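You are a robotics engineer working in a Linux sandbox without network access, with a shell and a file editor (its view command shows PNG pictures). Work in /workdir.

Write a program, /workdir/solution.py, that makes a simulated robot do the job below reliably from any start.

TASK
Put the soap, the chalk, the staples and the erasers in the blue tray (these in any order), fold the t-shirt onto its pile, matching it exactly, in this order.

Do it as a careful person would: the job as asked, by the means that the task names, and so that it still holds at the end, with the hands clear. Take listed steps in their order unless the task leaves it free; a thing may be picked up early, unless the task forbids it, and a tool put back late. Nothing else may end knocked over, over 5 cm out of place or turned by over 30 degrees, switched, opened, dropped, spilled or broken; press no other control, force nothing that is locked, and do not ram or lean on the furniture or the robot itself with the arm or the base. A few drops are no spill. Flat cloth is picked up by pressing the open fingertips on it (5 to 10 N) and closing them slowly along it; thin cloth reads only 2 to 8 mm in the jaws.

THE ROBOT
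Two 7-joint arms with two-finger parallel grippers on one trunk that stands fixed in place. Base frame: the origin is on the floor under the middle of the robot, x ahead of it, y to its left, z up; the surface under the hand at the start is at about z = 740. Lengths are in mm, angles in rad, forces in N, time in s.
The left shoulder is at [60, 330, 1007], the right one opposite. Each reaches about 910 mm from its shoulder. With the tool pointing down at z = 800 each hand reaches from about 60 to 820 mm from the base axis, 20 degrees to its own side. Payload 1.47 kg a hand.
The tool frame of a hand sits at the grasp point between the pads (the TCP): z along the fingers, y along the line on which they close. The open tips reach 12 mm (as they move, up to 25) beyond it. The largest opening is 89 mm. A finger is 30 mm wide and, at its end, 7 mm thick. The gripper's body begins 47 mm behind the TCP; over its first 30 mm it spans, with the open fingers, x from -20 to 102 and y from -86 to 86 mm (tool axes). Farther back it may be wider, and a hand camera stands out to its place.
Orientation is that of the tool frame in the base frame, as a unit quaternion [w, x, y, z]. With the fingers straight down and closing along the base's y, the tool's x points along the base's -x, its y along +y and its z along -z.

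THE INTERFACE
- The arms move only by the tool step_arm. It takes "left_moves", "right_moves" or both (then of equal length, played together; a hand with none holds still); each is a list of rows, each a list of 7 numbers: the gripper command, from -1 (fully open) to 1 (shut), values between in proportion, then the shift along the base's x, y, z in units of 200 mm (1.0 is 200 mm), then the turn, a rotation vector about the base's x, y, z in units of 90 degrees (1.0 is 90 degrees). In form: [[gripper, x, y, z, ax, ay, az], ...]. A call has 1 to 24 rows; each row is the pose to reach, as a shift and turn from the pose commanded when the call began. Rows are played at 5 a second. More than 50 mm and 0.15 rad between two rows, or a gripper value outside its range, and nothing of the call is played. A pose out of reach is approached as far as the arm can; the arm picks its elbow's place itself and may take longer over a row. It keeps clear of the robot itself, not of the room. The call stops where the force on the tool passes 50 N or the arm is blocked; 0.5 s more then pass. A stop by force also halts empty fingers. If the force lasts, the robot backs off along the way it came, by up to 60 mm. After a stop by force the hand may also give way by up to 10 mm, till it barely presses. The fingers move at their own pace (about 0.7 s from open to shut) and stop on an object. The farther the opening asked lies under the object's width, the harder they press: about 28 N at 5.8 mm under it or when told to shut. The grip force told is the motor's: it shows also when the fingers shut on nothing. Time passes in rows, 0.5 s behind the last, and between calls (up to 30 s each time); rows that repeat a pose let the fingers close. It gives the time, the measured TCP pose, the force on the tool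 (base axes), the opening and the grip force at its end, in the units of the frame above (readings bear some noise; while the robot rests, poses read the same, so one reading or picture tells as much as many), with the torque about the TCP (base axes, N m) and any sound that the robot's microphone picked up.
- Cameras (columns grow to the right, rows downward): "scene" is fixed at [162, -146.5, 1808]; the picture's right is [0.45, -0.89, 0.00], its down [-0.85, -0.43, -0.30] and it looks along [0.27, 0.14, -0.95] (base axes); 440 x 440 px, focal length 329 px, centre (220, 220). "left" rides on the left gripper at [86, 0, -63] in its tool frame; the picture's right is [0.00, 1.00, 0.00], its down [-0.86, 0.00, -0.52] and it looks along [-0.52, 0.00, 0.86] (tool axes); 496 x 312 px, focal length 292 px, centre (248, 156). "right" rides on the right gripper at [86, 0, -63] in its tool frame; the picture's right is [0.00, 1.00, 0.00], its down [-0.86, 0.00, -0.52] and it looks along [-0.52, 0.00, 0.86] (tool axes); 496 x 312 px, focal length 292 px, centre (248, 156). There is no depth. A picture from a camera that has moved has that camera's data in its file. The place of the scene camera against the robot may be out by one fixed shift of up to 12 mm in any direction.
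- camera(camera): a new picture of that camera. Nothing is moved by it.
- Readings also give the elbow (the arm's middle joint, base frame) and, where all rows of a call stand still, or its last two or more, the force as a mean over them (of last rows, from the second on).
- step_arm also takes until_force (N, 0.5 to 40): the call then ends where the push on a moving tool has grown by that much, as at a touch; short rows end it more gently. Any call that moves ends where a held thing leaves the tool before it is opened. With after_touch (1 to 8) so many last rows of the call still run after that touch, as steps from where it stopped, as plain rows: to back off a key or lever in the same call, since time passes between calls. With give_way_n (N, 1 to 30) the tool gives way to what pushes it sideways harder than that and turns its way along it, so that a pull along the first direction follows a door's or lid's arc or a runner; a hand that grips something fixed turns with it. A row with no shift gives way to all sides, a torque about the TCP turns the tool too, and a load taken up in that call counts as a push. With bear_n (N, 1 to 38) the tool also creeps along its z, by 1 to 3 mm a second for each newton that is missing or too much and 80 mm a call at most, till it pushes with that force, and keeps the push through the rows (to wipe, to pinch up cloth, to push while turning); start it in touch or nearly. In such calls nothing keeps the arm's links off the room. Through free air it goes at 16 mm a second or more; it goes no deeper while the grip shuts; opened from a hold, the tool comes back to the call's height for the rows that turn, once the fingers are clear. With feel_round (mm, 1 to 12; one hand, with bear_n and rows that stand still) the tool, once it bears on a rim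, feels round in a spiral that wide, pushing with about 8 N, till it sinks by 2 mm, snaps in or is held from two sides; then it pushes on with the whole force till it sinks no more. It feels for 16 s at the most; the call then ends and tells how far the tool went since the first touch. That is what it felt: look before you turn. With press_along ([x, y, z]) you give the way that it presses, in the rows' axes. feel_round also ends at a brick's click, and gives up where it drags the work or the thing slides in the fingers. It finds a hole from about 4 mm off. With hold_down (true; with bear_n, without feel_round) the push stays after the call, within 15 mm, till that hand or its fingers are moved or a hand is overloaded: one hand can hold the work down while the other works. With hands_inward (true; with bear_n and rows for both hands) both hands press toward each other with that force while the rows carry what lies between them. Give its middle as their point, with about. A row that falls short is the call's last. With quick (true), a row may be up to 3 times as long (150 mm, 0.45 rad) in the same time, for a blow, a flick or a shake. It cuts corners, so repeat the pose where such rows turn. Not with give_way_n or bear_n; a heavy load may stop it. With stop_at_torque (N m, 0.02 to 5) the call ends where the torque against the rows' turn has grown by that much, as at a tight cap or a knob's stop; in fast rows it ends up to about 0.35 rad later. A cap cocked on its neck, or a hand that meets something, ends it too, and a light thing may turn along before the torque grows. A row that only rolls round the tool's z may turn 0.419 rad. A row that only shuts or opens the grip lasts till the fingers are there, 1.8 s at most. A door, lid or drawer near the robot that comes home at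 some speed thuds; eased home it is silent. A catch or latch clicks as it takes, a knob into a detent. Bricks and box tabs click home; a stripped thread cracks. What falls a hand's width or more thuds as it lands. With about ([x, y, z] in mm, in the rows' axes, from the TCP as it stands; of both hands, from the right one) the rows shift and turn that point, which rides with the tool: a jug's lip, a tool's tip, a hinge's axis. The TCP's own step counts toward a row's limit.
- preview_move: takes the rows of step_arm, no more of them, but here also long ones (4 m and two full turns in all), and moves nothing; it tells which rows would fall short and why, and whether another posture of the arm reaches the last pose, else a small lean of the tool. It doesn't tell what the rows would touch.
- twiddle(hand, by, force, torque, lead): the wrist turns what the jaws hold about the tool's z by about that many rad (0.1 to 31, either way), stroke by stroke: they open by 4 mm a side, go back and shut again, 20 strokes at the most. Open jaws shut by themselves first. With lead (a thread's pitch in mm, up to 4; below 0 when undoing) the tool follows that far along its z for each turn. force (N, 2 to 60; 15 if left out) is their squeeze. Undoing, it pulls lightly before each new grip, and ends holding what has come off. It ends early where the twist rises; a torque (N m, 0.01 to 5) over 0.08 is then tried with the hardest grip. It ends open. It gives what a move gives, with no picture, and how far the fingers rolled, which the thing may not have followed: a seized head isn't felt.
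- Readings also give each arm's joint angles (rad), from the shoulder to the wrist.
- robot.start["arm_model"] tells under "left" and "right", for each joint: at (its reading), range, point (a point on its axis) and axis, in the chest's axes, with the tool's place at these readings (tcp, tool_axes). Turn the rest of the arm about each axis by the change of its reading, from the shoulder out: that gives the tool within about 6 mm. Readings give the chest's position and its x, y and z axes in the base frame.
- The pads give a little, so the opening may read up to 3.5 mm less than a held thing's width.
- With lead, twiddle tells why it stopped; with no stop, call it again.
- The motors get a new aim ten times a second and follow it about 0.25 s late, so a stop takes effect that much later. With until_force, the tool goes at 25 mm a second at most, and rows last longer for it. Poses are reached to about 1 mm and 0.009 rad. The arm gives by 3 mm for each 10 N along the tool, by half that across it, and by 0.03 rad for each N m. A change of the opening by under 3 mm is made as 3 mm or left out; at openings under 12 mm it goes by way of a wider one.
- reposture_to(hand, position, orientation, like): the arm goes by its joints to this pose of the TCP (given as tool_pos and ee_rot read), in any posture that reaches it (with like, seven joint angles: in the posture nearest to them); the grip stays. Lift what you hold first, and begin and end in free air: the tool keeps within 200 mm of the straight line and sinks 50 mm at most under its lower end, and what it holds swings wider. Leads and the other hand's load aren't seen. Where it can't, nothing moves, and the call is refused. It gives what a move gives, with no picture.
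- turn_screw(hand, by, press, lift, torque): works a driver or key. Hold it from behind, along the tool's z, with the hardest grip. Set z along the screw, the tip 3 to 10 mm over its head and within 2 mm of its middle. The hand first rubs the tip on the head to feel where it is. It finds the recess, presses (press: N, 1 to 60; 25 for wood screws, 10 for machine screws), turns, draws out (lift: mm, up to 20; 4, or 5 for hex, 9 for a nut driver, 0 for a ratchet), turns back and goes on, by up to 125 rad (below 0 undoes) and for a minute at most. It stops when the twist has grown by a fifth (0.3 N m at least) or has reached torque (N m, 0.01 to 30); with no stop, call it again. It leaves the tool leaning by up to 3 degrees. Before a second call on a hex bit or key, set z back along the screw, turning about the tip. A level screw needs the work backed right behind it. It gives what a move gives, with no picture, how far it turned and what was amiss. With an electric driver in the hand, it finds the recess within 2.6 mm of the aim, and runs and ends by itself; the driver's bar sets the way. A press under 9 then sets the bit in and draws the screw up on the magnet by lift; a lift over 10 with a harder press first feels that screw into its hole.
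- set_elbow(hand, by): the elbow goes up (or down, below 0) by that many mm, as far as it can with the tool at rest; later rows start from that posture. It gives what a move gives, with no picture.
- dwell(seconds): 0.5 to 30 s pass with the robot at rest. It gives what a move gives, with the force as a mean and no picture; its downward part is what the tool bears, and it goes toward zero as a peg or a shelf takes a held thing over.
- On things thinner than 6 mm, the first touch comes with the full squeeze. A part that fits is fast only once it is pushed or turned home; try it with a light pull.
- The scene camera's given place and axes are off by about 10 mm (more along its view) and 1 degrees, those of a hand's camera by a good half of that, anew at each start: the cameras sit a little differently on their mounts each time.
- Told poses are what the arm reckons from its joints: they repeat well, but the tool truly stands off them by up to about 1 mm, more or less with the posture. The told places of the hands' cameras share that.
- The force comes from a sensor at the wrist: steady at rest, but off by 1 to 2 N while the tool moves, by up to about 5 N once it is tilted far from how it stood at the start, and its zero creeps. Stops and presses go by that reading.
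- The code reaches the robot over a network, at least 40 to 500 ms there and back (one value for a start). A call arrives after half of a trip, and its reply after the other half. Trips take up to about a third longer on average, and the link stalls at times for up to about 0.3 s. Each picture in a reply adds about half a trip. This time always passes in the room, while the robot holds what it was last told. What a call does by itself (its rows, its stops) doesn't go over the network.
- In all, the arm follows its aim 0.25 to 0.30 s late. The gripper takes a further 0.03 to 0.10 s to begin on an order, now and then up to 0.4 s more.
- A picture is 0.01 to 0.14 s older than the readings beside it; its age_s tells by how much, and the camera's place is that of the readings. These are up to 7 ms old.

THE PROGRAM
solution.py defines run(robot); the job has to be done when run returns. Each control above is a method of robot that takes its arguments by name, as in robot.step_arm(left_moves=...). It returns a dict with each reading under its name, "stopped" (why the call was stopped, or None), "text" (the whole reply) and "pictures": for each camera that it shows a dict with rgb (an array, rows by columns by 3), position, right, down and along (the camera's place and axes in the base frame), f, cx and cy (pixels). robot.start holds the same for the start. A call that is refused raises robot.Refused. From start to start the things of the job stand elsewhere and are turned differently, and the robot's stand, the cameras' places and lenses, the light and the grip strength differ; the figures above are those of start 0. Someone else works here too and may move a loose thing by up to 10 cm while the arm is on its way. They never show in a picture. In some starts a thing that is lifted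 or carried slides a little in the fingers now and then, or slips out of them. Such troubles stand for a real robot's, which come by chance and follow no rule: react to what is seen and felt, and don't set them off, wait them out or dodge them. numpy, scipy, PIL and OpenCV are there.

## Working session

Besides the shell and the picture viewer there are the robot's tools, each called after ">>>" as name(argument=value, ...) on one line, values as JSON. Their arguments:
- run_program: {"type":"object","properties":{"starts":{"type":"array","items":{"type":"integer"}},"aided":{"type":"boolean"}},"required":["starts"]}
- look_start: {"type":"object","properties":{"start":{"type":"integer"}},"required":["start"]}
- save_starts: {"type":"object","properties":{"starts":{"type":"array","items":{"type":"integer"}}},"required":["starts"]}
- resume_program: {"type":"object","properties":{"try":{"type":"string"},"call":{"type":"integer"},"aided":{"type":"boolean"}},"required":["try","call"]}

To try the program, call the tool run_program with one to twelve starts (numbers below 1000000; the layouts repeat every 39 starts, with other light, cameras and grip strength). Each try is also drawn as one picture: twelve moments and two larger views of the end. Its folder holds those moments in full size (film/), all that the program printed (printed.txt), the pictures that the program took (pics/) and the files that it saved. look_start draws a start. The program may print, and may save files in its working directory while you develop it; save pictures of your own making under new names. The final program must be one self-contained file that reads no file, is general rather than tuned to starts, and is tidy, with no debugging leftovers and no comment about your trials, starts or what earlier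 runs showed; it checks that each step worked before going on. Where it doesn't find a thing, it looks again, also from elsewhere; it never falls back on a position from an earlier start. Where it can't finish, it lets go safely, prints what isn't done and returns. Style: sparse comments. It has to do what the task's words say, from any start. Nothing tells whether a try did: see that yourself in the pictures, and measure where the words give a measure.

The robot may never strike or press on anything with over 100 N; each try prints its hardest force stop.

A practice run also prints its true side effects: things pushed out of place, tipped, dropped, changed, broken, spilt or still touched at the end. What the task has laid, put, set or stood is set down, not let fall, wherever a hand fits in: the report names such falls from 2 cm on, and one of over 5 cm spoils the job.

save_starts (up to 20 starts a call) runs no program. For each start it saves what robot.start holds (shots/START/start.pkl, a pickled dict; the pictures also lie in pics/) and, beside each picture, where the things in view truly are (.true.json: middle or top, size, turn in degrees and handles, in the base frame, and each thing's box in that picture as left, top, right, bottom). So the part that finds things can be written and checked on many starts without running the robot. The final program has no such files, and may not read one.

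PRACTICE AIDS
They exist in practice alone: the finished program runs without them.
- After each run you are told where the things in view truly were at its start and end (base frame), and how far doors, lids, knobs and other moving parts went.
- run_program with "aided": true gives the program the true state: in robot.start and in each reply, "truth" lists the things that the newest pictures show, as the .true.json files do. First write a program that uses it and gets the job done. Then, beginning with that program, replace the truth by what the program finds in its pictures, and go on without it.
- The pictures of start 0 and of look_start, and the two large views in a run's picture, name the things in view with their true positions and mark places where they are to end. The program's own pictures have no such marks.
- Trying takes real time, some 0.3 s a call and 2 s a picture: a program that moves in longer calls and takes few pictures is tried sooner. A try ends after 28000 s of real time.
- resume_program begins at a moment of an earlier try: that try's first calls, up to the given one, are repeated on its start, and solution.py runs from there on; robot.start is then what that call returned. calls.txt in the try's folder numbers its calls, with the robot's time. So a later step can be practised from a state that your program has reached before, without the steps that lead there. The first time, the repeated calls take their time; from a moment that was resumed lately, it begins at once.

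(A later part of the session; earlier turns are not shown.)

```bash
cd /workdir; for s in 0 1 3 7 9 11 14 17 18 19 23 37; do echo "== $s"; cut -c1-210 runs/018_start$s/log.txt | grep -v -E "soap|chalk|staples|erasers|mount|truth|repost|bear|unti" ; done | head -330
```

```text
== 0
[0|0] {'bite': 56, 'force': 10, 'inset': 30, 'line': (97, 103), 'pitch': 0.6, 'travel': 260}
[233|114] missing []
[242|118] home [530.19 564.73] 0.13205178809804713 pile [532.97 560.7 ] 0.14705178809804714
[248|120]    collar None hem None area 27884 hills 0
[659|146] long -> True
[1044|168] long -> True
[1405|198] diag -> None
[1414|202]    collar 660 hem None area 92336 hills 0
[1649|226] shoulders -> [-0.97  0.25]
[1656|229]    collar 682 hem (405, 253) area 128596 hills 508
[1656|229]    Body {'print_width': 86.83, 'skew': -0.07, 'up': array([-0.99,  0.17]), 'drop': 232.15, 'middle': array([521.07, 192.21]), 'sides': array([146.73, 156.72])}
[1988|253] half -> [537.52  87.32]
[1995|256]    Half {'up': array([0.04, 1.  ]), 'fold': array([533.07, -36.  ]), 'length': 231.86, 'sun': 101.4, 'sides': array([158.07, 166.23])}
[2020|268] shove -> True
[2043|281] shove -> True
[2052|286] board [452.28 388.5 ] 0.8217301483056297 pile [456.99 387.16] 0.8367301483056298
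[2057|288]    Half {'up': array([0.04, 1.  ]), 'fold': array([532.17, -35.75]), 'length': 231.66, 'sun': 101.36, 'sides': array([157.25, 165.14])}
[2572|321] stack -> True
[2863|356] long -> True
[2863|356] clear True
[2887|362]   STOP stopped in row 1 (left hand): the force on the tool changed by as much as was asked; the c [] [('l', [504.0, 228.0, 730.0], [0.635, 0.41, -0.387, 2.22, 0.195, 0.62, -0.644])]
[2897|364] shove -> False
[2928|378] shove -> True
[2950|390] shove -> True
[2955|392] back True [-0.1 -0.9] -0.00021948382083936124
[2960|395]    collar None hem None area 36040 hills 580
[3098|414] long -> True
[3281|441] long -> True
[3548|470] diag -> None
[3551|473]    collar None hem None area 43556 hills 0
[3727|498] long -> True
[4023|529] diag -> None
[4029|532] Traceback (most recent call last):
  File "solution.py", line 1346, in run
    centre=fold_in_half(bench,spread(bench))
                              ~~~~~~^^^^^^^
  File "solution.py", line 1097, in spread
    shirt = look_at_shirt(bench)
  File "solution.py", line 808, in look_at_shirt
    view = TopView(bench.look_down(centre, z), centre, 420)
                   ~~~~~~~~~~~~~~~^^^^^^^^^^^
  File "solution.py", line 585, in look_down
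    return self.picture("left")
           ~~~~~~~~~~~~^^^^^^^^
  File "solution.py", line 560, in picture
                   ~~~~~~~~~~~~~~~~~^^^^^^
  File "solution.py", line 1286, in picture
    if A.state["time"]>DEV.get("cap",620): raise Failed("dev cap")
                                           ^^^^^^^^^^^^^^^^^^^^^^^
<run_path>.Failed: dev cap

== 1
[0|0] {'bite': 56, 'force': 10, 'inset': 30, 'line': (97, 103), 'pitch': 0.6, 'travel': 260}
[196|112] missing []
[202|116] home [427.42 596.32] -0.01142284809671915 pile [427.94 593.58] 0.00357715190328085
[208|120]    collar None hem None area 25540 hills 0
[725|146] long -> True
[1016|170] long -> True
[1258|199] long -> True
[1474|224] diag -> None
[1480|229]    collar None hem (148, -4) area 87160 hills 0
[1480|229] hem -> None
[1482|231]    collar None hem (148, -4) area 87196 hills 0
[1741|250] long -> True
[1996|272] long -> True
[2331|301] diag -> None
[2336|304]    collar 137 hem None area 101148 hills 0
[2336|304] shoulders -> None
[2339|306]    collar 136 hem None area 101068 hills 0
[2339|306] shoulders -> None
[2342|307]    collar 137 hem None area 101064 hills 0
[2542|329] long -> True
[2745|355] diag -> None
[2750|358]    collar 137 hem None area 75416 hills 0
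[2939|385] shoulders -> [ 0.99 -0.15]
[2946|389]    collar None hem (735, 593) area 120748 hills 537
[2946|389]    Body {'print_width': 93.38, 'skew': -0.05, 'up': array([ 0.98, -0.19]), 'drop': 227.06, 'middle': array([584.26, 281.46]), 'sides': array([147.55, 145.06])}
[3106|412] half -> [490.   180.02]
[3121|420]    Half {'up': array([-0.,  1.]), 'fold': array([488.85,  62.67]), 'length': 225.33, 'sun': 93.4, 'sides': array([158.84, 163.16])}
[3135|431] shove -> True
[3153|443] shove -> True
[3160|448] board [421.61 448.96] 0.6858353807514319 pile [423.77 447.19] 0.7008353807514319
[3165|451]    Half {'up': array([-0.,  1.]), 'fold': array([489.53,  62.25]), 'length': 225.6, 'sun': 93.69, 'sides': array([159.5, 162.5])}
[3514|483] stack -> True
== 3
[0|0] {'bite': 70, 'force': 10, 'inset': 30, 'line': (97, 103), 'pitch': 0.3, 'travel': 260}
[239|118] missing []
[247|122] home [563.6  506.55] -0.060128759567158775 pile [564.16 503.1 ] -0.045128759567158776
[254|126]    collar None hem None area 25344 hills 0
[570|146] long -> True
[967|168] long -> True
[1217|193] diag -> None
[1229|199]    collar 135 hem None area 97536 hills 0
[1522|226] shoulders -> [-0.97  0.25]
[1530|231]    collar 700 hem (416, 272) area 129724 hills 524
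[1530|231]    Body {'print_width': 91.76, 'skew': 0.05, 'up': array([-0.97,  0.26]), 'drop': 231.36, 'middle': array([580.32, 160.17]), 'sides': array([142.28, 155.58])}
[1781|258] half -> [555.    57.37]
[1787|261]    Half {'up': array([0.02, 1.  ]), 'fold': array([551.27, -61.52]), 'length': 226.1, 'sun': 98.66, 'sides': array([154.63, 163.58])}
[1808|274] shove -> True
[1830|286] shove -> True
[1838|290] board [493.2  336.68] 0.6472106305400072 pile [495.87 334.42] 0.6622106305400072
[1843|293]    Half {'up': array([0.02, 1.  ]), 'fold': array([551.65, -62.  ]), 'length': 226.59, 'sun': 99.06, 'sides': array([155.04, 165.19])}
[2395|321] stack -> True
[2672|357] long -> True
[2672|357] clear True
[2682|363]   STOP stopped in row 1 (left hand): the force on the tool changed by as much as was asked; the c [] [('l', [535.0, 183.0, 730.0], [0.276, 0.475, 0.042, 2.066, -0.112, 0.667, -0.518])]
[2684|364] shove -> False
[2710|378] shove -> True
[2731|390] shove -> True
[2735|393] back True [2.67 0.87] 0.011977583660739359
[2740|396]    collar None hem None area 43860 hills 82
[2918|419] long -> True
[3043|444] long -> True
[3234|474] diag -> None
[3239|478]    collar 136 hem None area 93304 hills 0
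[3495|502] shoulders -> [ 0.99 -0.15]
[3510|510]    collar None hem (684, 550) area 107796 hills 566
[3510|510]    Body {'print_width': 94.15, 'skew': -0.05, 'up': array([ 0.97, -0.24]), 'drop': 227.6, 'middle': array([699.09, 162.69]), 'sides': array([135.47, 145.84])}
[3677|537] half -> [555.    57.37]
[3688|544] Traceback (most recent call last):
  File "solution.py", line 1348, in run
    shirt=look_at_shirt(bench,centre)
  File "solution.py", line 808, in look_at_shirt
    view = TopView(bench.look_down(centre, z), centre, 420)
                   ~~~~~~~~~~~~~~~^^^^^^^^^^^
  File "solution.py", line 585, in look_down
    return self.picture("left")
           ~~~~~~~~~~~~^^^^^^^^
  File "solution.py", line 560, in picture
                   ~~~~~~~~~~~~~~~~~^^^^^^
  File "solution.py", line 1286, in picture
    if A.state["time"]>DEV.get("cap",620): raise Failed("dev cap")
                                           ^^^^^^^^^^^^^^^^^^^^^^^
<run_path>.Failed: dev cap

== 7
[0|0] {'bite': 56, 'force': 10, 'inset': 30, 'line': (97, 103), 'pitch': 0.6, 'travel': 260}
[72|44]   STOP stopped in row 5 (right hand): the held thing left the tool; the commanded pose is now the [] [('r', [440.0, -83.0, 788.0], [1.169, 0.239, -0.595, 2.285, 0.22, 0.675, -1.641])]
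[242|137] missing []
[249|140] home [530.2  521.04] -0.07510066327136386 pile [532.94 516.25] -0.06010066327136386
[255|143]    collar None hem None area 28576 hills 0
[649|164] long -> True
[953|188] long -> True
[1234|215] diag -> None
[1245|221]    collar 138 hem None area 84784 hills 0
[1520|246] shoulders -> [-0.97  0.25]
[1535|251]    collar 686 hem (396, 252) area 125576 hills 572
[1535|251]    Body {'print_width': 96.1, 'skew': 0.02, 'up': array([-0.98,  0.2 ]), 'drop': 232.25, 'middle': array([524.04, 154.67]), 'sides': array([146.44, 153.62])}
[1808|276] half -> [538.62  33.77]
[1814|279]    Half {'up': array([-0.,  1.]), 'fold': array([538.92, -85.97]), 'length': 221.79, 'sun': 95.75, 'sides': array([164.28, 157.73])}
[1838|292] shove -> True
[1864|306] shove -> True
[1872|310] board [447.94 323.91] 0.7159360435351957 pile [453.28 322.49] 0.7309360435351957
[1876|313]    Half {'up': array([0., 1.]), 'fold': array([539.62, -87.36]), 'length': 223.01, 'sun': 96.69, 'sides': array([165.02, 158.98])}
[2353|340] stack -> True
== 9
[0|0] {'bite': 70, 'force': 10, 'inset': 30, 'line': (97, 103), 'pitch': 0.3, 'travel': 260}
[235|128] missing []
[239|132] home [471.53 674.98] 0.04426165071709063 pile [472.72 671.97] 0.05926165071709063
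[243|136]    collar None hem None area 25996 hills 0
[699|157] long -> True
[1014|187] long -> True
[1255|215] long -> True
[1494|244] diag -> None
[1501|248]    collar None hem (133, -17) area 88536 hills 0
[1832|272] hem -> [ 0.99 -0.15]
[1844|279]    collar 635 hem (401, 249) area 104460 hills 589
[1844|279]    Body {'print_width': 97.67, 'skew': 0.04, 'up': array([-0.99,  0.17]), 'drop': 132.5, 'middle': array([684.82, 300.31]), 'sides': array([152.73, 160.95])}
[2220|307] shoulders -> [-0.97  0.25]
[2229|311]    collar 680 hem (400, 260) area 127160 hills 596
[2229|311]    Body {'print_width': 100.44, 'skew': 0.0, 'up': array([-0.98,  0.22]), 'drop': 237.15, 'middle': array([473.86, 307.68]), 'sides': array([153.03, 156.97])}
[2454|333] half -> [491.96 179.91]
[2466|340]    Half {'up': array([0.01, 1.  ]), 'fold': array([491.75,  57.57]), 'length': 224.63, 'sun': 103.01, 'sides': array([160.01, 166.04])}
[2492|353] shove -> True
[2531|370] shove -> True
[2540|375] board [433.86 485.07] 0.7889480928516859 pile [436.78 483.66] 0.8039480928516859
[2547|378]    Half {'up': array([0.01, 1.  ]), 'fold': array([491.88,  57.06]), 'length': 224.34, 'sun': 103.13, 'sides': array([160.18, 165.9 ])}
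[2908|413] stack -> True
== 11
[0|0] {'bite': 70, 'force': 14, 'inset': 30, 'line': (97, 103), 'pitch': 0.6, 'travel': 260}
[264|149] missing []
[273|154] home [433.67 678.73] -0.018117271745728927 pile [434.74 675.39] -0.003117271745728928
[281|158]    collar None hem None area 25760 hills 0
[593|186] long -> True
[1113|224] diag -> None
[1122|228]    collar 698 hem None area 109060 hills 321
[1377|255] shoulders -> [-0.97  0.25]
[1391|263]    collar 679 hem (399, 255) area 128708 hills 514
[1391|263]    Body {'print_width': 89.44, 'skew': -0.05, 'up': array([-0.98,  0.2 ]), 'drop': 230.69, 'middle': array([474.86, 302.51]), 'sides': array([154.27, 149.3 ])}
[1663|288] half -> [490.   185.99]
[1675|296]    Half {'up': array([0.01, 1.  ]), 'fold': array([494.01,  63.33]), 'length': 227.02, 'sun': 98.41, 'sides': array([164.18, 159.89])}
[1697|311] shove -> True
[1728|329] shove -> True
[1737|334] board [422.43 480.62] 0.7795097166260656 pile [425.57 479.05] 0.7945097166260656
[1743|338]    Half {'up': array([0.01, 1.  ]), 'fold': array([493.95,  64.07]), 'length': 226.28, 'sun': 98.01, 'sides': array([164.11, 159.95])}
[2405|377] stack -> True
== 14
[0|0] {'bite': 70, 'force': 14, 'inset': 30, 'line': (97, 103), 'pitch': 0.3, 'travel': 260}
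[239|117] missing []
[248|121] home [400.58 567.69] -0.028439555318731848 pile [400.55 564.53] -0.013439555318731849
[255|124]    collar None hem None area 28656 hills 0
[606|154] long -> True
[1063|184] long -> True
[1398|214] diag -> None
[1406|218]    collar 670 hem None area 93380 hills 613
[1581|240] shoulders -> [-0.97  0.25]
[1587|244]    collar 711 hem (419, 271) area 131504 hills 581
[1587|244]    Body {'print_width': 90.24, 'skew': -0.0, 'up': array([-0.97,  0.22]), 'drop': 233.79, 'middle': array([477.72, 213.15]), 'sides': array([155.97, 141.45])}
[1880|267] half -> [490.   104.04]
[1884|270]    Half {'up': array([0.02, 1.  ]), 'fold': array([497.15, -15.82]), 'length': 232.99, 'sun': 106.18, 'sides': array([163.37, 158.69])}
[1903|280] shove -> True
[1933|294] shove -> True
[1941|298] board [419.93 395.41] 0.7731536925104485 pile [422.17 393.19] 0.7881536925104485
[1946|301]    Half {'up': array([0.02, 1.  ]), 'fold': array([497.15, -15.83]), 'length': 232.63, 'sun': 106.07, 'sides': array([163.39, 158.66])}
[2543|333] stack -> True
== 17
[0|0] {'bite': 70, 'force': 14, 'inset': 30, 'line': (97, 103), 'pitch': 0.6, 'travel': 260}
[232|117] missing []
[240|121] home [577.26 461.2 ] -0.03851745912853153 pile [579.47 456.87] -0.02351745912853153
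[247|125]    collar None hem None area 28396 hills 0
[557|146] long -> True
[1055|174] long -> True
[1366|204] diag -> None
[1373|208]    collar 686 hem None area 101608 hills 1
[1711|238] shoulders -> [-0.97  0.25]
[1726|246]    collar 710 hem (401, 249) area 134624 hills 548
[1726|246]    Body {'print_width': 89.11, 'skew': -0.09, 'up': array([-0.98,  0.2 ]), 'drop': 236.51, 'middle': array([573.57,  97.83]), 'sides': array([155.38, 157.6 ])}
[1988|268] half -> [555.     6.63]
[2002|275]    Half {'up': array([-0.01,  1.  ]), 'fold': array([ 557.25, -110.14]), 'length': 229.05, 'sun': 102.8, 'sides': array([164.19, 159.89])}
[2025|289] shove -> True
[2051|301] shove -> True
[2060|306] board [495.4  294.21] 0.6645075395262724 pile [499.89 292.33] 0.6795075395262724
[2073|314]    Half {'up': array([-0.01,  1.  ]), 'fold': array([ 557.3 , -109.94]), 'length': 228.8, 'sun': 102.86, 'sides': array([164.25, 161.76])}
[2190|324]   STOP stopped in row 8 (right hand): the held thing left the tool; the commanded pose is now the [] [('l', [658.0, 72.0, 746.0], [0.728, 0.899, -0.457, 1.377, 0.447, 0.949, 1.744]), ('r', [665.0, -7
[2530|341] stack -> True
== 18
[0|0] {'bite': 56, 'force': 14, 'inset': 30, 'line': (97, 103), 'pitch': 0.3, 'travel': 260}
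[194|109] missing []
[206|117] home [450.15 550.47] -0.06587686012343837 pile [452.87 546.17] -0.05087686012343837
[210|119]    collar None hem None area 28524 hills 0
[609|138] long -> True
[995|168] long -> True
[1303|196] diag -> None
[1312|200]    collar 137 hem None area 78196 hills 0
[1647|230] shoulders -> [-0.97  0.25]
[1660|238]    collar 644 hem (320, 172) area 116800 hills 481
[1660|238]    Body {'print_width': 80.99, 'skew': -0.24, 'up': array([-0.89,  0.46]), 'drop': 211.94, 'middle': array([455.29, 191.56]), 'sides': array([131.15, 149.76])}
[2033|263] shoulders -> [-0.97  0.25]
[2044|269]    collar 637 hem (319, 169) area 117076 hills 477
[2044|269]    Body {'print_width': 79.12, 'skew': -0.27, 'up': array([-0.88,  0.48]), 'drop': 217.44, 'middle': array([448.63, 188.19]), 'sides': array([133.3 , 154.15])}
[2344|295] hem -> [ 0.99 -0.15]
[2353|301]    collar 700 hem (409, 257) area 134760 hills 561
[2353|301]    Body {'print_width': 95.04, 'skew': -0.02, 'up': array([-0.99,  0.16]), 'drop': 229.37, 'middle': array([609.71, 196.82]), 'sides': array([156.21, 158.75])}
[2614|326] half -> [490.   101.64]
[2618|328]    Half {'up': array([-0.,  1.]), 'fold': array([495.14, -21.52]), 'length': 225.17, 'sun': 97.18, 'sides': array([165.1 , 164.91])}
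[2636|339] shove -> True
[2659|353] shove -> True
[2666|357] board [423.2  373.84] 0.6879766358265963 pile [428.12 372.56] 0.7029766358265963
[2671|360]    Half {'up': array([-0.,  1.]), 'fold': array([495.15, -21.31]), 'length': 225.14, 'sun': 97.22, 'sides': array([163.12, 164.89])}
[2945|388] stack -> True
== 19
[0|0] {'bite': 56, 'force': 14, 'inset': 30, 'line': (97, 103), 'pitch': 0.3, 'travel': 260}
[235|129] missing []
[246|136] home [570.38 612.16] 0.06387609882475795 pile [572.57 608.49] 0.07887609882475795
[251|139]    collar None hem None area 28132 hills 0
[635|161] long -> True
[1029|191] long -> True
[1399|221] diag -> None
[1412|228]    collar 668 hem None area 98008 hills 0
[1788|261] shoulders -> [-0.97  0.25]
[1798|265]    collar 697 hem (423, 275) area 125472 hills 518
[1798|265]    Body {'print_width': 83.95, 'skew': -0.02, 'up': array([-0.97,  0.22]), 'drop': 231.38, 'middle': array([571.4 , 242.76]), 'sides': array([150.22, 143.59])}
[2186|286] half -> [555.   140.53]
[2201|293]    Half {'up': array([0., 1.]), 'fold': array([558.28,  22.28]), 'length': 212.46, 'sun': 93.19, 'sides': array([157.37, 144.69])}
[2229|308] shove -> True
[2261|325] shove -> True
[2267|330] board [499.03 432.47] 0.8012164518847686 pile [503.12 431.22] 0.8162164518847687
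[2272|332]    Half {'up': array([0., 1.]), 'fold': array([558.45,  22.16]), 'length': 212.62, 'sun': 93.02, 'sides': array([157.54, 146.51])}
[2767|366] stack -> True
== 23
[0|0] {'bite': 70, 'force': 10, 'inset': 30, 'line': (97, 103), 'pitch': 0.3, 'travel': 260}
[243|120] missing []
[254|125] home [524.18 557.17] 0.07003307953053531 pile [526.52 553.18] 0.08503307953053531
[262|129]    collar None hem None area 26084 hills 0
[600|150] long -> True
[1036|177] long -> True
[1349|207] long -> True
[1713|238] diag -> None
[1722|242]    collar None hem None area 90764 hills 0
[1949|264] long -> True
[2330|292] diag -> None
[2338|296]    collar None hem None area 58020 hills 0
[2638|320] long -> True
[2945|358] diag -> None
[2951|361]    collar 139 hem None area 102384 hills 0
[3104|385] shoulders -> [ 0.99 -0.15]
[3126|395]    collar None hem (685, 545) area 116736 hills 566
[3126|395]    Body {'print_width': 93.06, 'skew': -0.01, 'up': array([ 0.99, -0.15]), 'drop': 224.89, 'middle': array([677.89, 195.3 ]), 'sides': array([149.43, 148.76])}
[3358|422] half -> [538.15  81.72]
[3370|428]    Half {'up': array([0.02, 1.  ]), 'fold': array([535.93, -35.84]), 'length': 222.63, 'sun': 94.79, 'sides': array([154.26, 164.  ])}
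[3395|443] shove -> True
[3423|458] shove -> True
[3429|462] board [451.12 371.74] 0.8168248315257436 pile [455.54 370.4 ] 0.8318248315257436
[3434|465]    Half {'up': array([0.02, 1.  ]), 'fold': array([536.42, -36.5 ]), 'length': 222.86, 'sun': 94.78, 'sides': array([154.8 , 163.52])}
[3703|500] stack -> True
== 37
[0|0] {'bite': 70, 'force': 10, 'inset': 30, 'line': (97, 103), 'pitch': 0.3, 'travel': 260}
[226|113]   STOP stopped in row 6 (right hand): the held thing left the tool; the commanded pose is now the [] [('r', [255.0, 114.0, 787.0], [1.091, 0.283, 0.065, 2.175, -0.019, 0.682, 0.108])]
[306|152] missing []
[314|158] home [408.89 464.32] -0.1065815680332536 pile [410.84 460.  ] -0.0915815680332536
[321|162]    collar None hem None area 25056 hills 0
[604|184] long -> True
[1074|213] long -> True
[1346|242] long -> True
[1559|267] long -> True
[1931|295] long -> True
[2277|324] long -> True
[2626|355] diag -> None
[2632|359]    collar None hem None area 60016 hills 0
[2819|381] long -> True
[3003|410] long -> True
[3159|436] long -> True
[3392|466] long -> True
[3635|496] long -> True
[3850|522] long -> True
[3856|526] Traceback (most recent call last):
  File "solution.py", line 1346, in run
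    centre=fold_in_half(bench,spread(bench))
                              ~~~~~~^^^^^^^
```

```bash
cd /workdir; L=""; for s in 1 7 9 11 14 17 18 19 23; do L="$L $(ls runs/018_start$s/*_stack.pkl | head -1)"; done; python3 dev/pv.py v/p.png $L; for s in 1 7 9 11 14 17 18 19 23; do echo $s $(head -1 runs/018_start$s/log.txt); done
```

```text
018_1/s034_stack [(-126, 78, 813), (-117, -90, 805), (87, -96, 797), (106, 71, 798)] (106, -6, 791)  z825 0.29
018_7/s029_stack [(-113, -84, 813), (-102, 70, 821), (93, -91, 805), (116, 88, 797)] (111, 10, 790)  z832 0.28
018_9/s031_stack [(-113, -77, 825), (-109, 63, 821), (103, -89, 810), (111, 89, 788)] (112, -1, 795)  z834 0.28
018_11/s025_stack [(-112, 72, 816), (-104, -81, 820), (107, -82, 807), (114, 93, 786)] (116, -1, 791)  z836 0.29
018_14/s028_stack [(-122, -77, 820), (-118, 62, 822), (105, -88, 806), (120, 82, 799)] (115, -6, 791)  z843 0.29
018_17/s032_stack [(-115, -80, 816), (-111, 66, 820), (97, -87, 807), (112, 92, 780)] (115, -6, 790)  z848 0.28
018_18/s032_stack [(-107, -85, 825), (-106, 71, 815), (94, -96, 803), (114, 82, 800)] (111, 4, 791)  z834 0.28
018_19/s027_stack [(-123, 72, 829), (-88, -108, 794), (99, 84, 791), (117, -49, 791)] (103, 4, 791)  z846 0.29
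018_23/s031_stack [(-116, -80, 823), (-106, 85, 810), (101, -80, 807), (106, 94, 798)] (109, 6, 791)  z833 0.29
1 [0|0] {'bite': 56, 'force': 10, 'inset': 30, 'line': (97, 103), 'pitch': 0.6, 'travel': 260}
7 [0|0] {'bite': 56, 'force': 10, 'inset': 30, 'line': (97, 103), 'pitch': 0.6, 'travel': 260}
9 [0|0] {'bite': 70, 'force': 10, 'inset': 30, 'line': (97, 103), 'pitch': 0.3, 'travel': 260}
11 [0|0] {'bite': 70, 'force': 14, 'inset': 30, 'line': (97, 103), 'pitch': 0.6, 'travel': 260}
14 [0|0] {'bite': 70, 'force': 14, 'inset': 30, 'line': (97, 103), 'pitch': 0.3, 'travel': 260}
17 [0|0] {'bite': 70, 'force': 14, 'inset': 30, 'line': (97, 103), 'pitch': 0.6, 'travel': 260}
18 [0|0] {'bite': 56, 'force': 14, 'inset': 30, 'line': (97, 103), 'pitch': 0.3, 'travel': 260}
19 [0|0] {'bite': 56, 'force': 14, 'inset': 30, 'line': (97, 103), 'pitch': 0.3, 'travel': 260}
23 [0|0] {'bite': 70, 'force': 10, 'inset': 30, 'line': (97, 103), 'pitch': 0.3, 'travel': 260}
```

```bash
cd /workdir; L=""; for s in 0 3 1 7 9 11 14 17 18 19 23; do L="$L $(ls runs/018_start$s/*_stack.pkl | head -1)"; done; python3 dev/pv.py v/p.png $L >/dev/null; for s in 0 1 3 7 9 11 14 17 18 19 23; do echo "== $s"; awk '/board \[/{f=1} f&&/bear|unti|STOP/{print} /stack ->/{f=0}' runs/018_start$s/log.txt | cut -c1-150; done
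```

```text
== 0
[413|132]    bear l:[662, 121, 746] F[-0.5, 1.1, 6.8] o2.9
[796|156]    bear l:[511, 130, 745] F[0.4, 1.0, 7.5] o4.4
[1228|186]    bear l:[807, 374, 751] F[-1.7, -0.9, 7.5] o6.0 r:[461, 77, 744] F[2.0, 1.9, 6.0] o2.9
[1314|192]    unti l:[261, 375, 1029] F[0.0, -1.7, 0.1] o6.0 r:[299, -106, 1030] F[0.2, 1.8, -0.5] o2.9
[1487|212]    bear l:[446, 358, 743] F[0.6, -1.7, 7.2] o3.6 r:[377, 172, 744] F[0.5, 0.0, 8.2] o3.6
[1560|218]    unti l:[855, 224, 1171] F[-1.2, -2.5, 0.7] o3.6 r:[803, 18, 1168] F[-0.1, 3.9, -0.1] o3.6
[1814|243]    bear l:[546, 330, 745] F[-1.3, 0.7, 7.4] o4.7 r:[503, 66, 744] F[1.8, 0.3, 6.3] o4.4
[1896|247]    unti l:[678, 192, 976] F[-1.0, -0.4, 0.1] o4.7 r:[393, 191, 975] F[-0.2, 0.6, 0.0] o3.9
[2287|303]    bear l:[639, 143, 746] F[-0.9, -0.2, 9.9] o7.3 r:[639, -3, 752] F[-2.1, 0.5, 12.0] o6.8
[2425|311]    unti l:[559, 391, 1116] F[-2.0, -1.8, -0.4] o6.8 r:[447, 265, 1117] F[1.1, 2.0, 0.1] o6.0
[2701|343]    bear l:[564, 408, 796] F[0.9, 0.9, 6.1] o4.4
[2887|362]   STOP stopped in row 1 (left hand): the force on the tool changed by as much as was asked; the c [] [('l', [504.0, 228.0, 730.0], [0.635, 
[2998|402]    bear l:[493, 154, 747] F[0.9, 0.2, 6.5] o4.7
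[3181|428]    bear l:[515, 174, 743] F[0.1, 0.9, 7.1] o3.6
[3436|458]    bear l:[800, 373, 747] F[-1.8, -1.5, 7.3] o6.5 r:[436, 131, 747] F[0.8, -0.4, 6.9] o3.1
[3506|464]    unti l:[263, 366, 1029] F[0.0, -2.4, 0.0] o6.0 r:[298, -95, 1029] F[-0.1, 2.2, -0.3] o3.1
[3612|486]    bear l:[487, 409, 746] F[0.4, -0.5, 6.2] o6.8
[3847|517]    bear l:[810, 380, 748] F[-2.8, -0.6, 7.5] o3.6 r:[448, 85, 745] F[1.8, 0.7, 6.9] o2.9
[3934|522]    unti l:[262, 378, 1029] F[-0.2, -1.6, 0.0] o3.1 r:[299, -110, 1029] F[-0.2, 1.5, -0.2] o2.9
== 1
[326|133]    bear l:[423, 318, 750] F[0.9, -1.4, 7.3] o4.8
[848|156]    bear l:[519, 168, 744] F[1.2, 1.2, 6.7] o5.6
[1127|186]    bear l:[483, 366, 743] F[1.1, -1.4, 7.2] o3.6
[1335|212]    bear l:[768, 434, 744] F[-1.3, -1.4, 7.0] o3.6 r:[390, 205, 743] F[1.2, 0.4, 6.9] o3.2
[1406|218]    unti l:[250, 430, 1029] F[0.7, -3.2, -0.6] o3.6 r:[286, -37, 1028] F[-0.3, 3.4, -0.2] o3.2
[1551|238]    bear l:[455, 443, 746] F[1.6, 0.3, 7.8] o5.3
[1821|261]    bear l:[478, 177, 744] F[0.7, 1.4, 7.6] o3.2
[2167|290]    bear l:[754, 443, 743] F[-1.6, -1.2, 6.9] o3.2 r:[418, 143, 744] F[0.6, 1.1, 6.9] o3.2
[2260|295]    unti l:[250, 434, 1029] F[0.3, -2.0, -0.2] o3.2 r:[287, -41, 1030] F[0.0, 2.3, -0.2] o3.2
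[2385|315]    bear l:[484, 460, 743] F[-1.5, -0.2, 8.4] o4.8
[2617|342]    bear l:[781, 442, 749] F[-3.1, -1.9, 8.2] o4.1 r:[426, 191, 744] F[1.0, 0.8, 7.5] o4.1
[2685|348]    unti l:[250, 425, 1030] F[0.4, -2.9, -0.4] o3.2 r:[286, -32, 1030] F[-0.1, 2.8, -0.1] o4.1
[2834|370]    bear l:[463, 105, 743] F[1.8, -0.1, 5.9] o4.1 r:[655, 58, 744] F[-1.8, 0.8, 6.8] o3.2
[2879|376]    unti l:[284, 417, 1171] F[-0.4, -2.7, -0.7] o3.6 r:[253, 201, 1170] F[0.4, 2.6, -0.3] o3.2
[2986|398]    bear l:[611, 408, 743] F[0.2, -0.1, 6.8] o3.6 r:[561, 160, 743] F[-1.3, -0.6, 7.2] o3.6
[3045|405]    unti l:[350, 285, 976] F[0.6, -0.1, -0.6] o3.6 r:[626, 283, 974] F[-0.5, 0.2, -0.1] o3.6
[3358|466]    bear l:[588, 244, 744] F[-0.5, -0.2, 10.9] o7.7 r:[596, 102, 751] F[0.7, -0.2, 10.9] o6.5
[3439|474]    unti l:[527, 438, 1119] F[-2.0, -1.7, -0.8] o6.5 r:[401, 330, 1116] F[2.0, 1.8, 0.2] o6.0
== 3
[355|133]    bear l:[733, 104, 752] F[-1.6, 1.2, 6.3] o3.2
[658|156]    bear l:[541, 126, 743] F[0.4, 1.1, 7.5] o3.9
[1047|180]    bear l:[857, 327, 753] F[-1.8, -1.8, 7.8] o4.4 r:[542, 29, 743] F[0.2, 1.6, 6.4] o3.2
[1129|186]    unti l:[316, 321, 1028] F[0.4, -1.4, -0.7] o4.4 r:[351, -139, 1029] F[-0.2, 1.6, -0.3] o2.8
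[1348|212]    bear l:[443, 39, 743] F[0.9, 1.4, 7.1] o3.7 r:[628, -51, 743] F[-0.7, 1.9, 7.0] o3.7
[1436|218]    unti l:[905, 185, 1170] F[-0.7, -2.2, -0.2] o3.7 r:[850, -28, 1167] F[0.5, 2.5, -0.3] o3.2
[1593|247]    bear l:[618, 292, 744] F[0.0, 0.8, 7.2] o3.7 r:[551, 42, 744] F[-0.2, -1.1, 7.1] o3.7
[1701|252]    unti l:[692, 162, 975] F[-0.9, 0.1, -0.3] o3.7 r:[414, 161, 975] F[0.5, -0.2, -0.3] o3.7
[1995|304]    bear l:[655, 112, 746] F[-0.7, -0.1, 10.2] o7.6 r:[659, -28, 753] F[-0.1, 0.2, 12.0] o8.1
[2189|312]    unti l:[592, 317, 1117] F[-2.0, -1.6, -0.3] o7.1 r:[468, 218, 1116] F[1.5, 1.3, 0.4] o6.4
[2501|344]    bear l:[604, 335, 796] F[0.4, 0.6, 6.1] o3.2
[2682|363]   STOP stopped in row 1 (left hand): the force on the tool changed by as much as was asked; the c [] [('l', [535.0, 183.0, 730.0], [0.276, 
[2809|405]    bear l:[740, 41, 750] F[-0.9, 1.0, 7.7] o4.4
[2958|431]    bear l:[549, 95, 744] F[0.2, 1.0, 7.7] o3.9
[3128|461]    bear l:[859, 344, 752] F[-2.4, -1.0, 8.1] o3.9 r:[481, 109, 744] F[0.8, 0.2, 6.7] o3.7
[3177|467]    unti l:[316, 324, 1027] F[0.0, -1.1, -0.1] o3.9 r:[351, -144, 1030] F[-0.5, 1.0, -0.1] o3.2
[3348|489]    bear l:[477, 27, 743] F[1.7, 1.7, 7.9] o3.7 r:[657, -36, 744] F[-2.9, 1.7, 7.1] o3.9
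[3418|495]    unti l:[282, 316, 1170] F[-0.6, -3.0, -0.1] o3.2 r:[255, 112, 1170] F[-0.1, 3.4, -0.4] o3.9
[3573|524]    bear l:[728, 276, 745] F[-0.8, 0.8, 6.9] o6.4 r:[671, 41, 744] F[-0.7, -0.4, 7.1] o3.7
[3614|530]    unti l:[422, 162, 974] F[1.1, 0.5, -0.1] o6.0 r:[685, 161, 975] F[-1.9, -0.1, -0.5] o3.7
== 7
[317|150]    bear l:[538, 247, 745] F[0.0, -1.2, 7.2] o6.8
[788|176]    bear l:[492, 128, 743] F[0.3, 1.2, 7.5] o3.6
[1047|202]    bear l:[793, 332, 746] F[-2.4, -1.7, 8.3] o4.1 r:[404, 105, 743] F[2.0, 0.6, 6.1] o3.6
[1144|208]    unti l:[264, 324, 1029] F[-0.2, -1.5, -0.3] o3.6 r:[300, -151, 1029] F[-0.1, 1.4, -0.2] o3.6
[1365|233]    bear l:[422, 29, 743] F[0.4, 1.2, 8.2] o4.1 r:[606, -41, 743] F[-1.2, 1.7, 6.8] o3.6
[1436|239]    unti l:[856, 173, 1171] F[-1.8, -2.8, -0.8] o4.1 r:[806, -28, 1169] F[0.6, 2.7, 0.0] o3.6
[1629|266]    bear l:[552, 286, 742] F[-1.3, 0.0, 7.5] o3.6 r:[500, 31, 743] F[-0.3, -0.3, 5.9] o3.6
[1709|270]    unti l:[678, 139, 976] F[-1.4, 0.0, -0.2] o3.6 r:[397, 138, 976] F[1.2, -0.1, -0.1] o3.6
[2011|323]    bear l:[640, 82, 744] F[-0.4, 0.0, 9.9] o6.5 r:[645, -50, 751] F[-1.6, -0.8, 10.9] o6.0
[2164|331]    unti l:[550, 311, 1117] F[-2.1, -1.4, -0.6] o6.5 r:[433, 205, 1117] F[1.9, 1.4, 0.2] o5.6
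== 9
[353|144]    bear l:[635, 257, 751] F[-2.0, 1.0, 6.5] o4.5
[849|174]    bear l:[495, 368, 745] F[-1.2, -1.2, 8.0] o4.5
[1090|202]    bear l:[570, 243, 745] F[-0.5, 0.7, 6.5] o4.8
[1356|232]    bear l:[786, 475, 748] F[-2.1, -1.3, 7.7] o4.5 r:[420, 272, 744] F[1.6, 1.9, 6.4] o3.5
[1428|237]    unti l:[251, 457, 1030] F[-0.2, -2.5, 0.0] o4.5 r:[286, 14, 1029] F[-0.5, 2.7, 0.0] o3.5
[1610|257]    bear l:[328, 349, 746] F[1.5, -2.8, 6.9] o4.8 r:[416, 103, 746] F[0.1, 2.7, 6.9] o4.8
[1694|262]    unti l:[287, 482, 1171] F[-0.7, -4.3, -0.1] o4.8 r:[248, 212, 1170] F[0.3, 4.3, -0.2] o4.5
[1999|293]    bear l:[561, 426, 743] F[0.4, -1.4, 7.4] o3.8 r:[527, 227, 745] F[1.1, 1.3, 7.3] o5.1
[2106|300]    unti l:[811, 330, 1171] F[-1.4, -3.0, 1.3] o3.8 r:[756, 123, 1167] F[0.4, 3.2, 0.0] o4.8
[2304|321]    bear l:[504, 445, 743] F[-1.3, 0.1, 6.4] o3.8 r:[446, 177, 744] F[-0.2, 0.2, 7.3] o3.5
[2373|326]    unti l:[636, 285, 977] F[-1.3, 0.0, -0.2] o3.5 r:[345, 283, 975] F[1.2, 0.3, -1.1] o3.5
[2708|394]    bear l:[593, 231, 745] F[-0.2, -0.8, 9.7] o8.0 r:[598, 94, 751] F[-2.1, -0.9, 12.6] o8.3
[2810|403]    unti l:[538, 482, 1117] F[-1.6, -2.3, 0.4] o6.7 r:[426, 363, 1115] F[1.1, 2.5, -0.1] o7.7
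== 11
[361|174]    bear l:[511, 219, 746] F[-0.3, 0.9, 6.7] o3.5
[887|208]    bear l:[763, 476, 745] F[-0.6, -1.4, 6.4] o3.5 r:[404, 203, 743] F[1.3, 0.0, 6.9] o4.1
[1013|215]    unti l:[251, 478, 1029] F[0.5, -2.2, -0.2] o3.2 r:[286, 1, 1028] F[-0.5, 2.1, -0.1] o4.1
[1188|240]    bear l:[386, 441, 743] F[0.8, -1.4, 8.2] o3.2 r:[337, 248, 743] F[1.4, 0.1, 7.1] o3.5
[1285|247]    unti l:[751, 351, 1171] F[-0.7, -3.3, -0.3] o3.2 r:[696, 146, 1168] F[-1.1, 2.0, -0.7] o3.5
[1451|274]    bear l:[502, 431, 743] F[0.7, -0.7, 6.6] o4.1 r:[449, 171, 743] F[-0.2, -0.7, 7.1] o3.5
[1530|280]    unti l:[631, 292, 975] F[-0.6, -0.4, -0.4] o4.1 r:[347, 289, 973] F[-0.3, -1.2, -1.0] o3.5
[1991|355]    bear l:[595, 243, 744] F[-1.1, 1.0, 14.6] o7.2 r:[603, 105, 752] F[0.8, -2.5, 14.7] o7.5
[2192|365]    unti l:[526, 478, 1115] F[-1.5, -1.7, -0.6] o6.4 r:[410, 360, 1111] F[0.9, 0.6, 0.0] o6.7
== 14
[389|142]    bear l:[562, 121, 746] F[0.0, 1.3, 6.4] o3.1
[859|170]    bear l:[462, 145, 743] F[1.3, 0.7, 7.0] o3.1
[1218|201]    bear l:[768, 382, 745] F[-2.4, -1.3, 6.3] o2.9 r:[341, 172, 743] F[2.4, 0.1, 7.0] o3.1
[1290|207]    unti l:[249, 396, 1031] F[0.3, -2.2, -0.6] o2.9 r:[287, -107, 1029] F[-0.3, 1.7, -0.8] o3.1
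[1464|227]    bear l:[418, 367, 743] F[1.2, -1.7, 6.6] o3.1 r:[354, 175, 742] F[1.5, -0.6, 7.0] o3.1
[1525|233]    unti l:[756, 257, 1170] F[0.0, -3.2, -0.3] o3.1 r:[701, 42, 1170] F[0.3, 1.9, -1.4] o3.1
[1739|256]    bear l:[506, 333, 743] F[0.1, 0.0, 5.8] o3.6 r:[450, 81, 743] F[0.2, -0.3, 6.4] o4.0
[1808|262]    unti l:[627, 210, 976] F[-0.1, -0.9, -0.6] o3.6 r:[348, 207, 974] F[0.3, -0.8, -1.3] o4.0
[2210|316]    bear l:[601, 168, 744] F[-2.0, -0.4, 13.7] o6.5 r:[604, 22, 751] F[-2.2, -1.0, 15.3] o8.4
[2377|323]    unti l:[528, 398, 1115] F[-1.3, -2.7, -1.0] o4.3 r:[405, 269, 1111] F[1.6, 1.0, -0.9] o7.2
== 17
[333|133]    bear l:[715, 23, 747] F[0.2, 1.2, 6.8] o3.3
[799|161]    bear l:[568, 55, 744] F[1.9, 1.0, 6.9] o5.5
[1200|191]    bear l:[847, 289, 749] F[-1.8, -0.9, 7.4] o3.7 r:[505, -24, 743] F[0.3, 1.0, 8.1] o3.0
[1280|198]    unti l:[313, 288, 1029] F[0.1, -1.0, -0.5] o3.7 r:[352, -203, 1029] F[0.0, 1.0, 0.0] o3.0
[1525|225]    bear l:[474, 244, 743] F[0.1, -1.5, 7.0] o3.7 r:[417, 57, 743] F[0.7, 0.6, 6.9] o5.2
[1590|231]    unti l:[898, 134, 1170] F[-1.4, -1.7, -0.7] o3.7 r:[845, -71, 1169] F[0.9, 2.0, 0.8] o3.3
[1797|256]    bear l:[603, 234, 743] F[0.8, -0.1, 5.9] o3.3 r:[550, -37, 743] F[0.2, -1.2, 7.0] o3.7
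[1898|262]    unti l:[700, 112, 974] F[-1.3, 0.5, -0.4] o3.3 r:[405, 110, 975] F[0.9, 0.1, 0.5] o3.7
[2190|324]   STOP stopped in row 8 (right hand): the held thing left the tool; the commanded pose is now the [] [('l', [658.0, 72.0, 746.0], [0.728, 0
[2190|324]    bear l:[658, 72, 746] F[-1.3, 0.8, 3.3] o12.9 r:[665, -70, 753] F[-0.1, -0.2, 3.1] o21.8
[2360|332]    unti l:[605, 280, 1123] F[-1.6, -0.8, -0.9] o5.9 r:[474, 175, 1124] F[1.9, 1.5, 0.7] o6.7
== 18
[269|126]    bear l:[491, 301, 746] F[0.0, -1.4, 6.5] o4.8
[840|153]    bear l:[424, 194, 743] F[0.4, 0.4, 7.0] o3.6
[1141|185]    bear l:[764, 377, 744] F[-1.6, -1.0, 7.0] o4.0 r:[354, 182, 743] F[1.6, 0.2, 7.2] o4.0
[1218|190]    unti l:[250, 374, 1030] F[-0.2, -1.9, -0.2] o4.0 r:[286, -104, 1029] F[-0.6, 1.9, -0.4] o4.0
[1435|217]    bear l:[420, 103, 742] F[0.2, -0.3, 7.2] o2.7 r:[605, 31, 744] F[-1.2, 1.4, 5.8] o4.4
[1511|223]    unti l:[805, 234, 1171] F[0.5, -4.5, 0.6] o2.7 r:[751, 21, 1170] F[-0.4, 1.8, -0.6] o4.0
[1801|250]    bear l:[329, 334, 743] F[-1.5, -1.2, 7.2] o2.7 r:[281, 138, 744] F[0.1, 0.3, 6.8] o5.2
[1912|256]    unti l:[806, 237, 1172] F[0.7, -3.9, 0.6] o2.7 r:[750, 18, 1170] F[0.0, 1.5, -0.7] o4.4
[2174|281]    bear l:[676, 218, 742] F[-3.4, -1.7, 6.8] o4.4 r:[516, 2, 743] F[-0.1, 2.6, 8.2] o3.1
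[2262|287]    unti l:[291, 389, 1169] F[-1.0, -3.6, -0.4] o4.4 r:[247, 106, 1170] F[0.1, 3.9, -0.5] o3.1
[2460|314]    bear l:[633, 335, 743] F[-0.1, -0.1, 6.8] o4.4 r:[590, 61, 743] F[-0.7, 0.1, 7.0] o3.6
[2539|319]    unti l:[636, 207, 974] F[-2.3, 0.1, -0.4] o4.4 r:[340, 205, 974] F[1.4, -0.8, -0.9] o3.6
[2753|370]    bear l:[596, 158, 745] F[0.6, -1.0, 13.1] o6.7 r:[603, 20, 751] F[0.1, -1.3, 15.1] o6.7
[2841|378]    unti l:[526, 363, 1114] F[-2.8, -1.9, -0.6] o6.3 r:[406, 256, 1113] F[1.4, 1.2, -0.3] o6.1
== 19
[331|148]    bear l:[711, 171, 747] F[-0.1, 1.2, 6.4] o3.2
[860|178]    bear l:[551, 199, 743] F[0.3, 1.5, 7.2] o3.6
[1189|208]    bear l:[838, 423, 751] F[-1.7, -1.4, 8.3] o3.6 r:[464, 147, 745] F[1.4, 0.6, 7.1] o3.6
[1302|215]    unti l:[312, 431, 1031] F[0.0, -2.2, 0.1] o3.2 r:[351, -60, 1029] F[-0.3, 2.5, -0.4] o3.6
[1590|246]    bear l:[461, 369, 743] F[0.7, -1.0, 6.4] o3.6 r:[418, 178, 743] F[1.1, 0.2, 6.8] o4.4
[1687|252]    unti l:[877, 280, 1171] F[-1.0, -2.5, 0.2] o3.6 r:[824, 76, 1168] F[0.8, 2.6, -0.3] o3.6
[1894|274]    bear l:[600, 366, 747] F[-0.8, 0.4, 7.2] o4.4 r:[544, 115, 743] F[-0.8, -0.5, 7.4] o3.6
[2058|280]    unti l:[692, 245, 976] F[-1.0, 0.1, 0.5] o3.6 r:[416, 244, 975] F[1.7, 0.3, -0.7] o3.6
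[2460|347]    bear l:[660, 182, 746] F[-3.6, 0.5, 14.9] o6.4 r:[667, 60, 751] F[1.4, -0.9, 15.0] o8.0
[2626|356]    unti l:[596, 427, 1114] F[-2.3, -2.1, 0.5] o5.2 r:[494, 316, 1111] F[2.5, 2.2, -1.6] o7.2
== 23
[373|136]    bear l:[682, 157, 751] F[-0.8, 0.1, 7.0] o3.3
[730|162]    bear l:[522, 250, 745] F[0.8, 0.0, 8.1] o3.6
[1181|193]    bear l:[542, 105, 748] F[0.3, 0.7, 7.1] o3.6
[1536|225]    bear l:[794, 368, 746] F[-0.6, -1.4, 7.7] o3.3 r:[444, 99, 748] F[2.7, 2.5, 6.8] o3.3
[1598|231]    unti l:[263, 362, 1029] F[0.6, -3.6, 0.9] o2.7 r:[299, -106, 1030] F[0.4, 3.6, -0.2] o3.3
[1773|250]    bear l:[491, 406, 746] F[0.8, -1.4, 6.7] o3.6
[2080|278]    bear l:[793, 363, 748] F[-1.6, -1.1, 7.4] o5.1 r:[393, 205, 746] F[0.2, 0.3, 7.6] o3.3
[2205|284]    unti l:[265, 353, 1030] F[0.7, -1.4, 0.6] o4.8 r:[300, -98, 1030] F[0.3, 1.8, 0.1] o2.4
[2398|304]    bear l:[697, 11, 749] F[0.0, 0.9, 6.3] o3.9
[2820|342]    bear l:[807, 378, 748] F[-0.4, -1.0, 7.7] o2.1 r:[414, 143, 743] F[1.4, 1.2, 6.0] o3.9
[2883|349]    unti l:[264, 367, 1031] F[0.8, -0.9, 0.3] o2.1 r:[300, -112, 1029] F[0.3, 1.4, -0.1] o3.6
[2988|371]    bear l:[390, 69, 743] F[2.2, 0.1, 7.2] o3.6 r:[574, -9, 742] F[-0.4, 2.2, 6.7] o3.6
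[3036|377]    unti l:[284, 349, 1171] F[0.3, -3.1, 0.5] o3.6 r:[252, 140, 1170] F[0.0, 3.3, 0.4] o3.6
[3220|410]    bear l:[700, 324, 744] F[0.2, 0.4, 7.5] o3.9 r:[660, 69, 743] F[0.4, 1.0, 6.6] o3.6
[3277|416]    unti l:[397, 187, 975] F[2.0, 0.1, 0.4] o3.6 r:[677, 186, 974] F[-1.0, 0.8, -0.1] o3.3
[3542|481]    bear l:[639, 139, 745] F[-0.4, 0.5, 10.2] o7.5 r:[642, -1, 751] F[-0.1, 0.8, 11.7] o8.7
[3593|489]    unti l:[558, 375, 1119] F[-0.9, -1.5, 0.3] o7.2 r:[448, 250, 1115] F[1.8, 2.6, 0.2] o7.5
```

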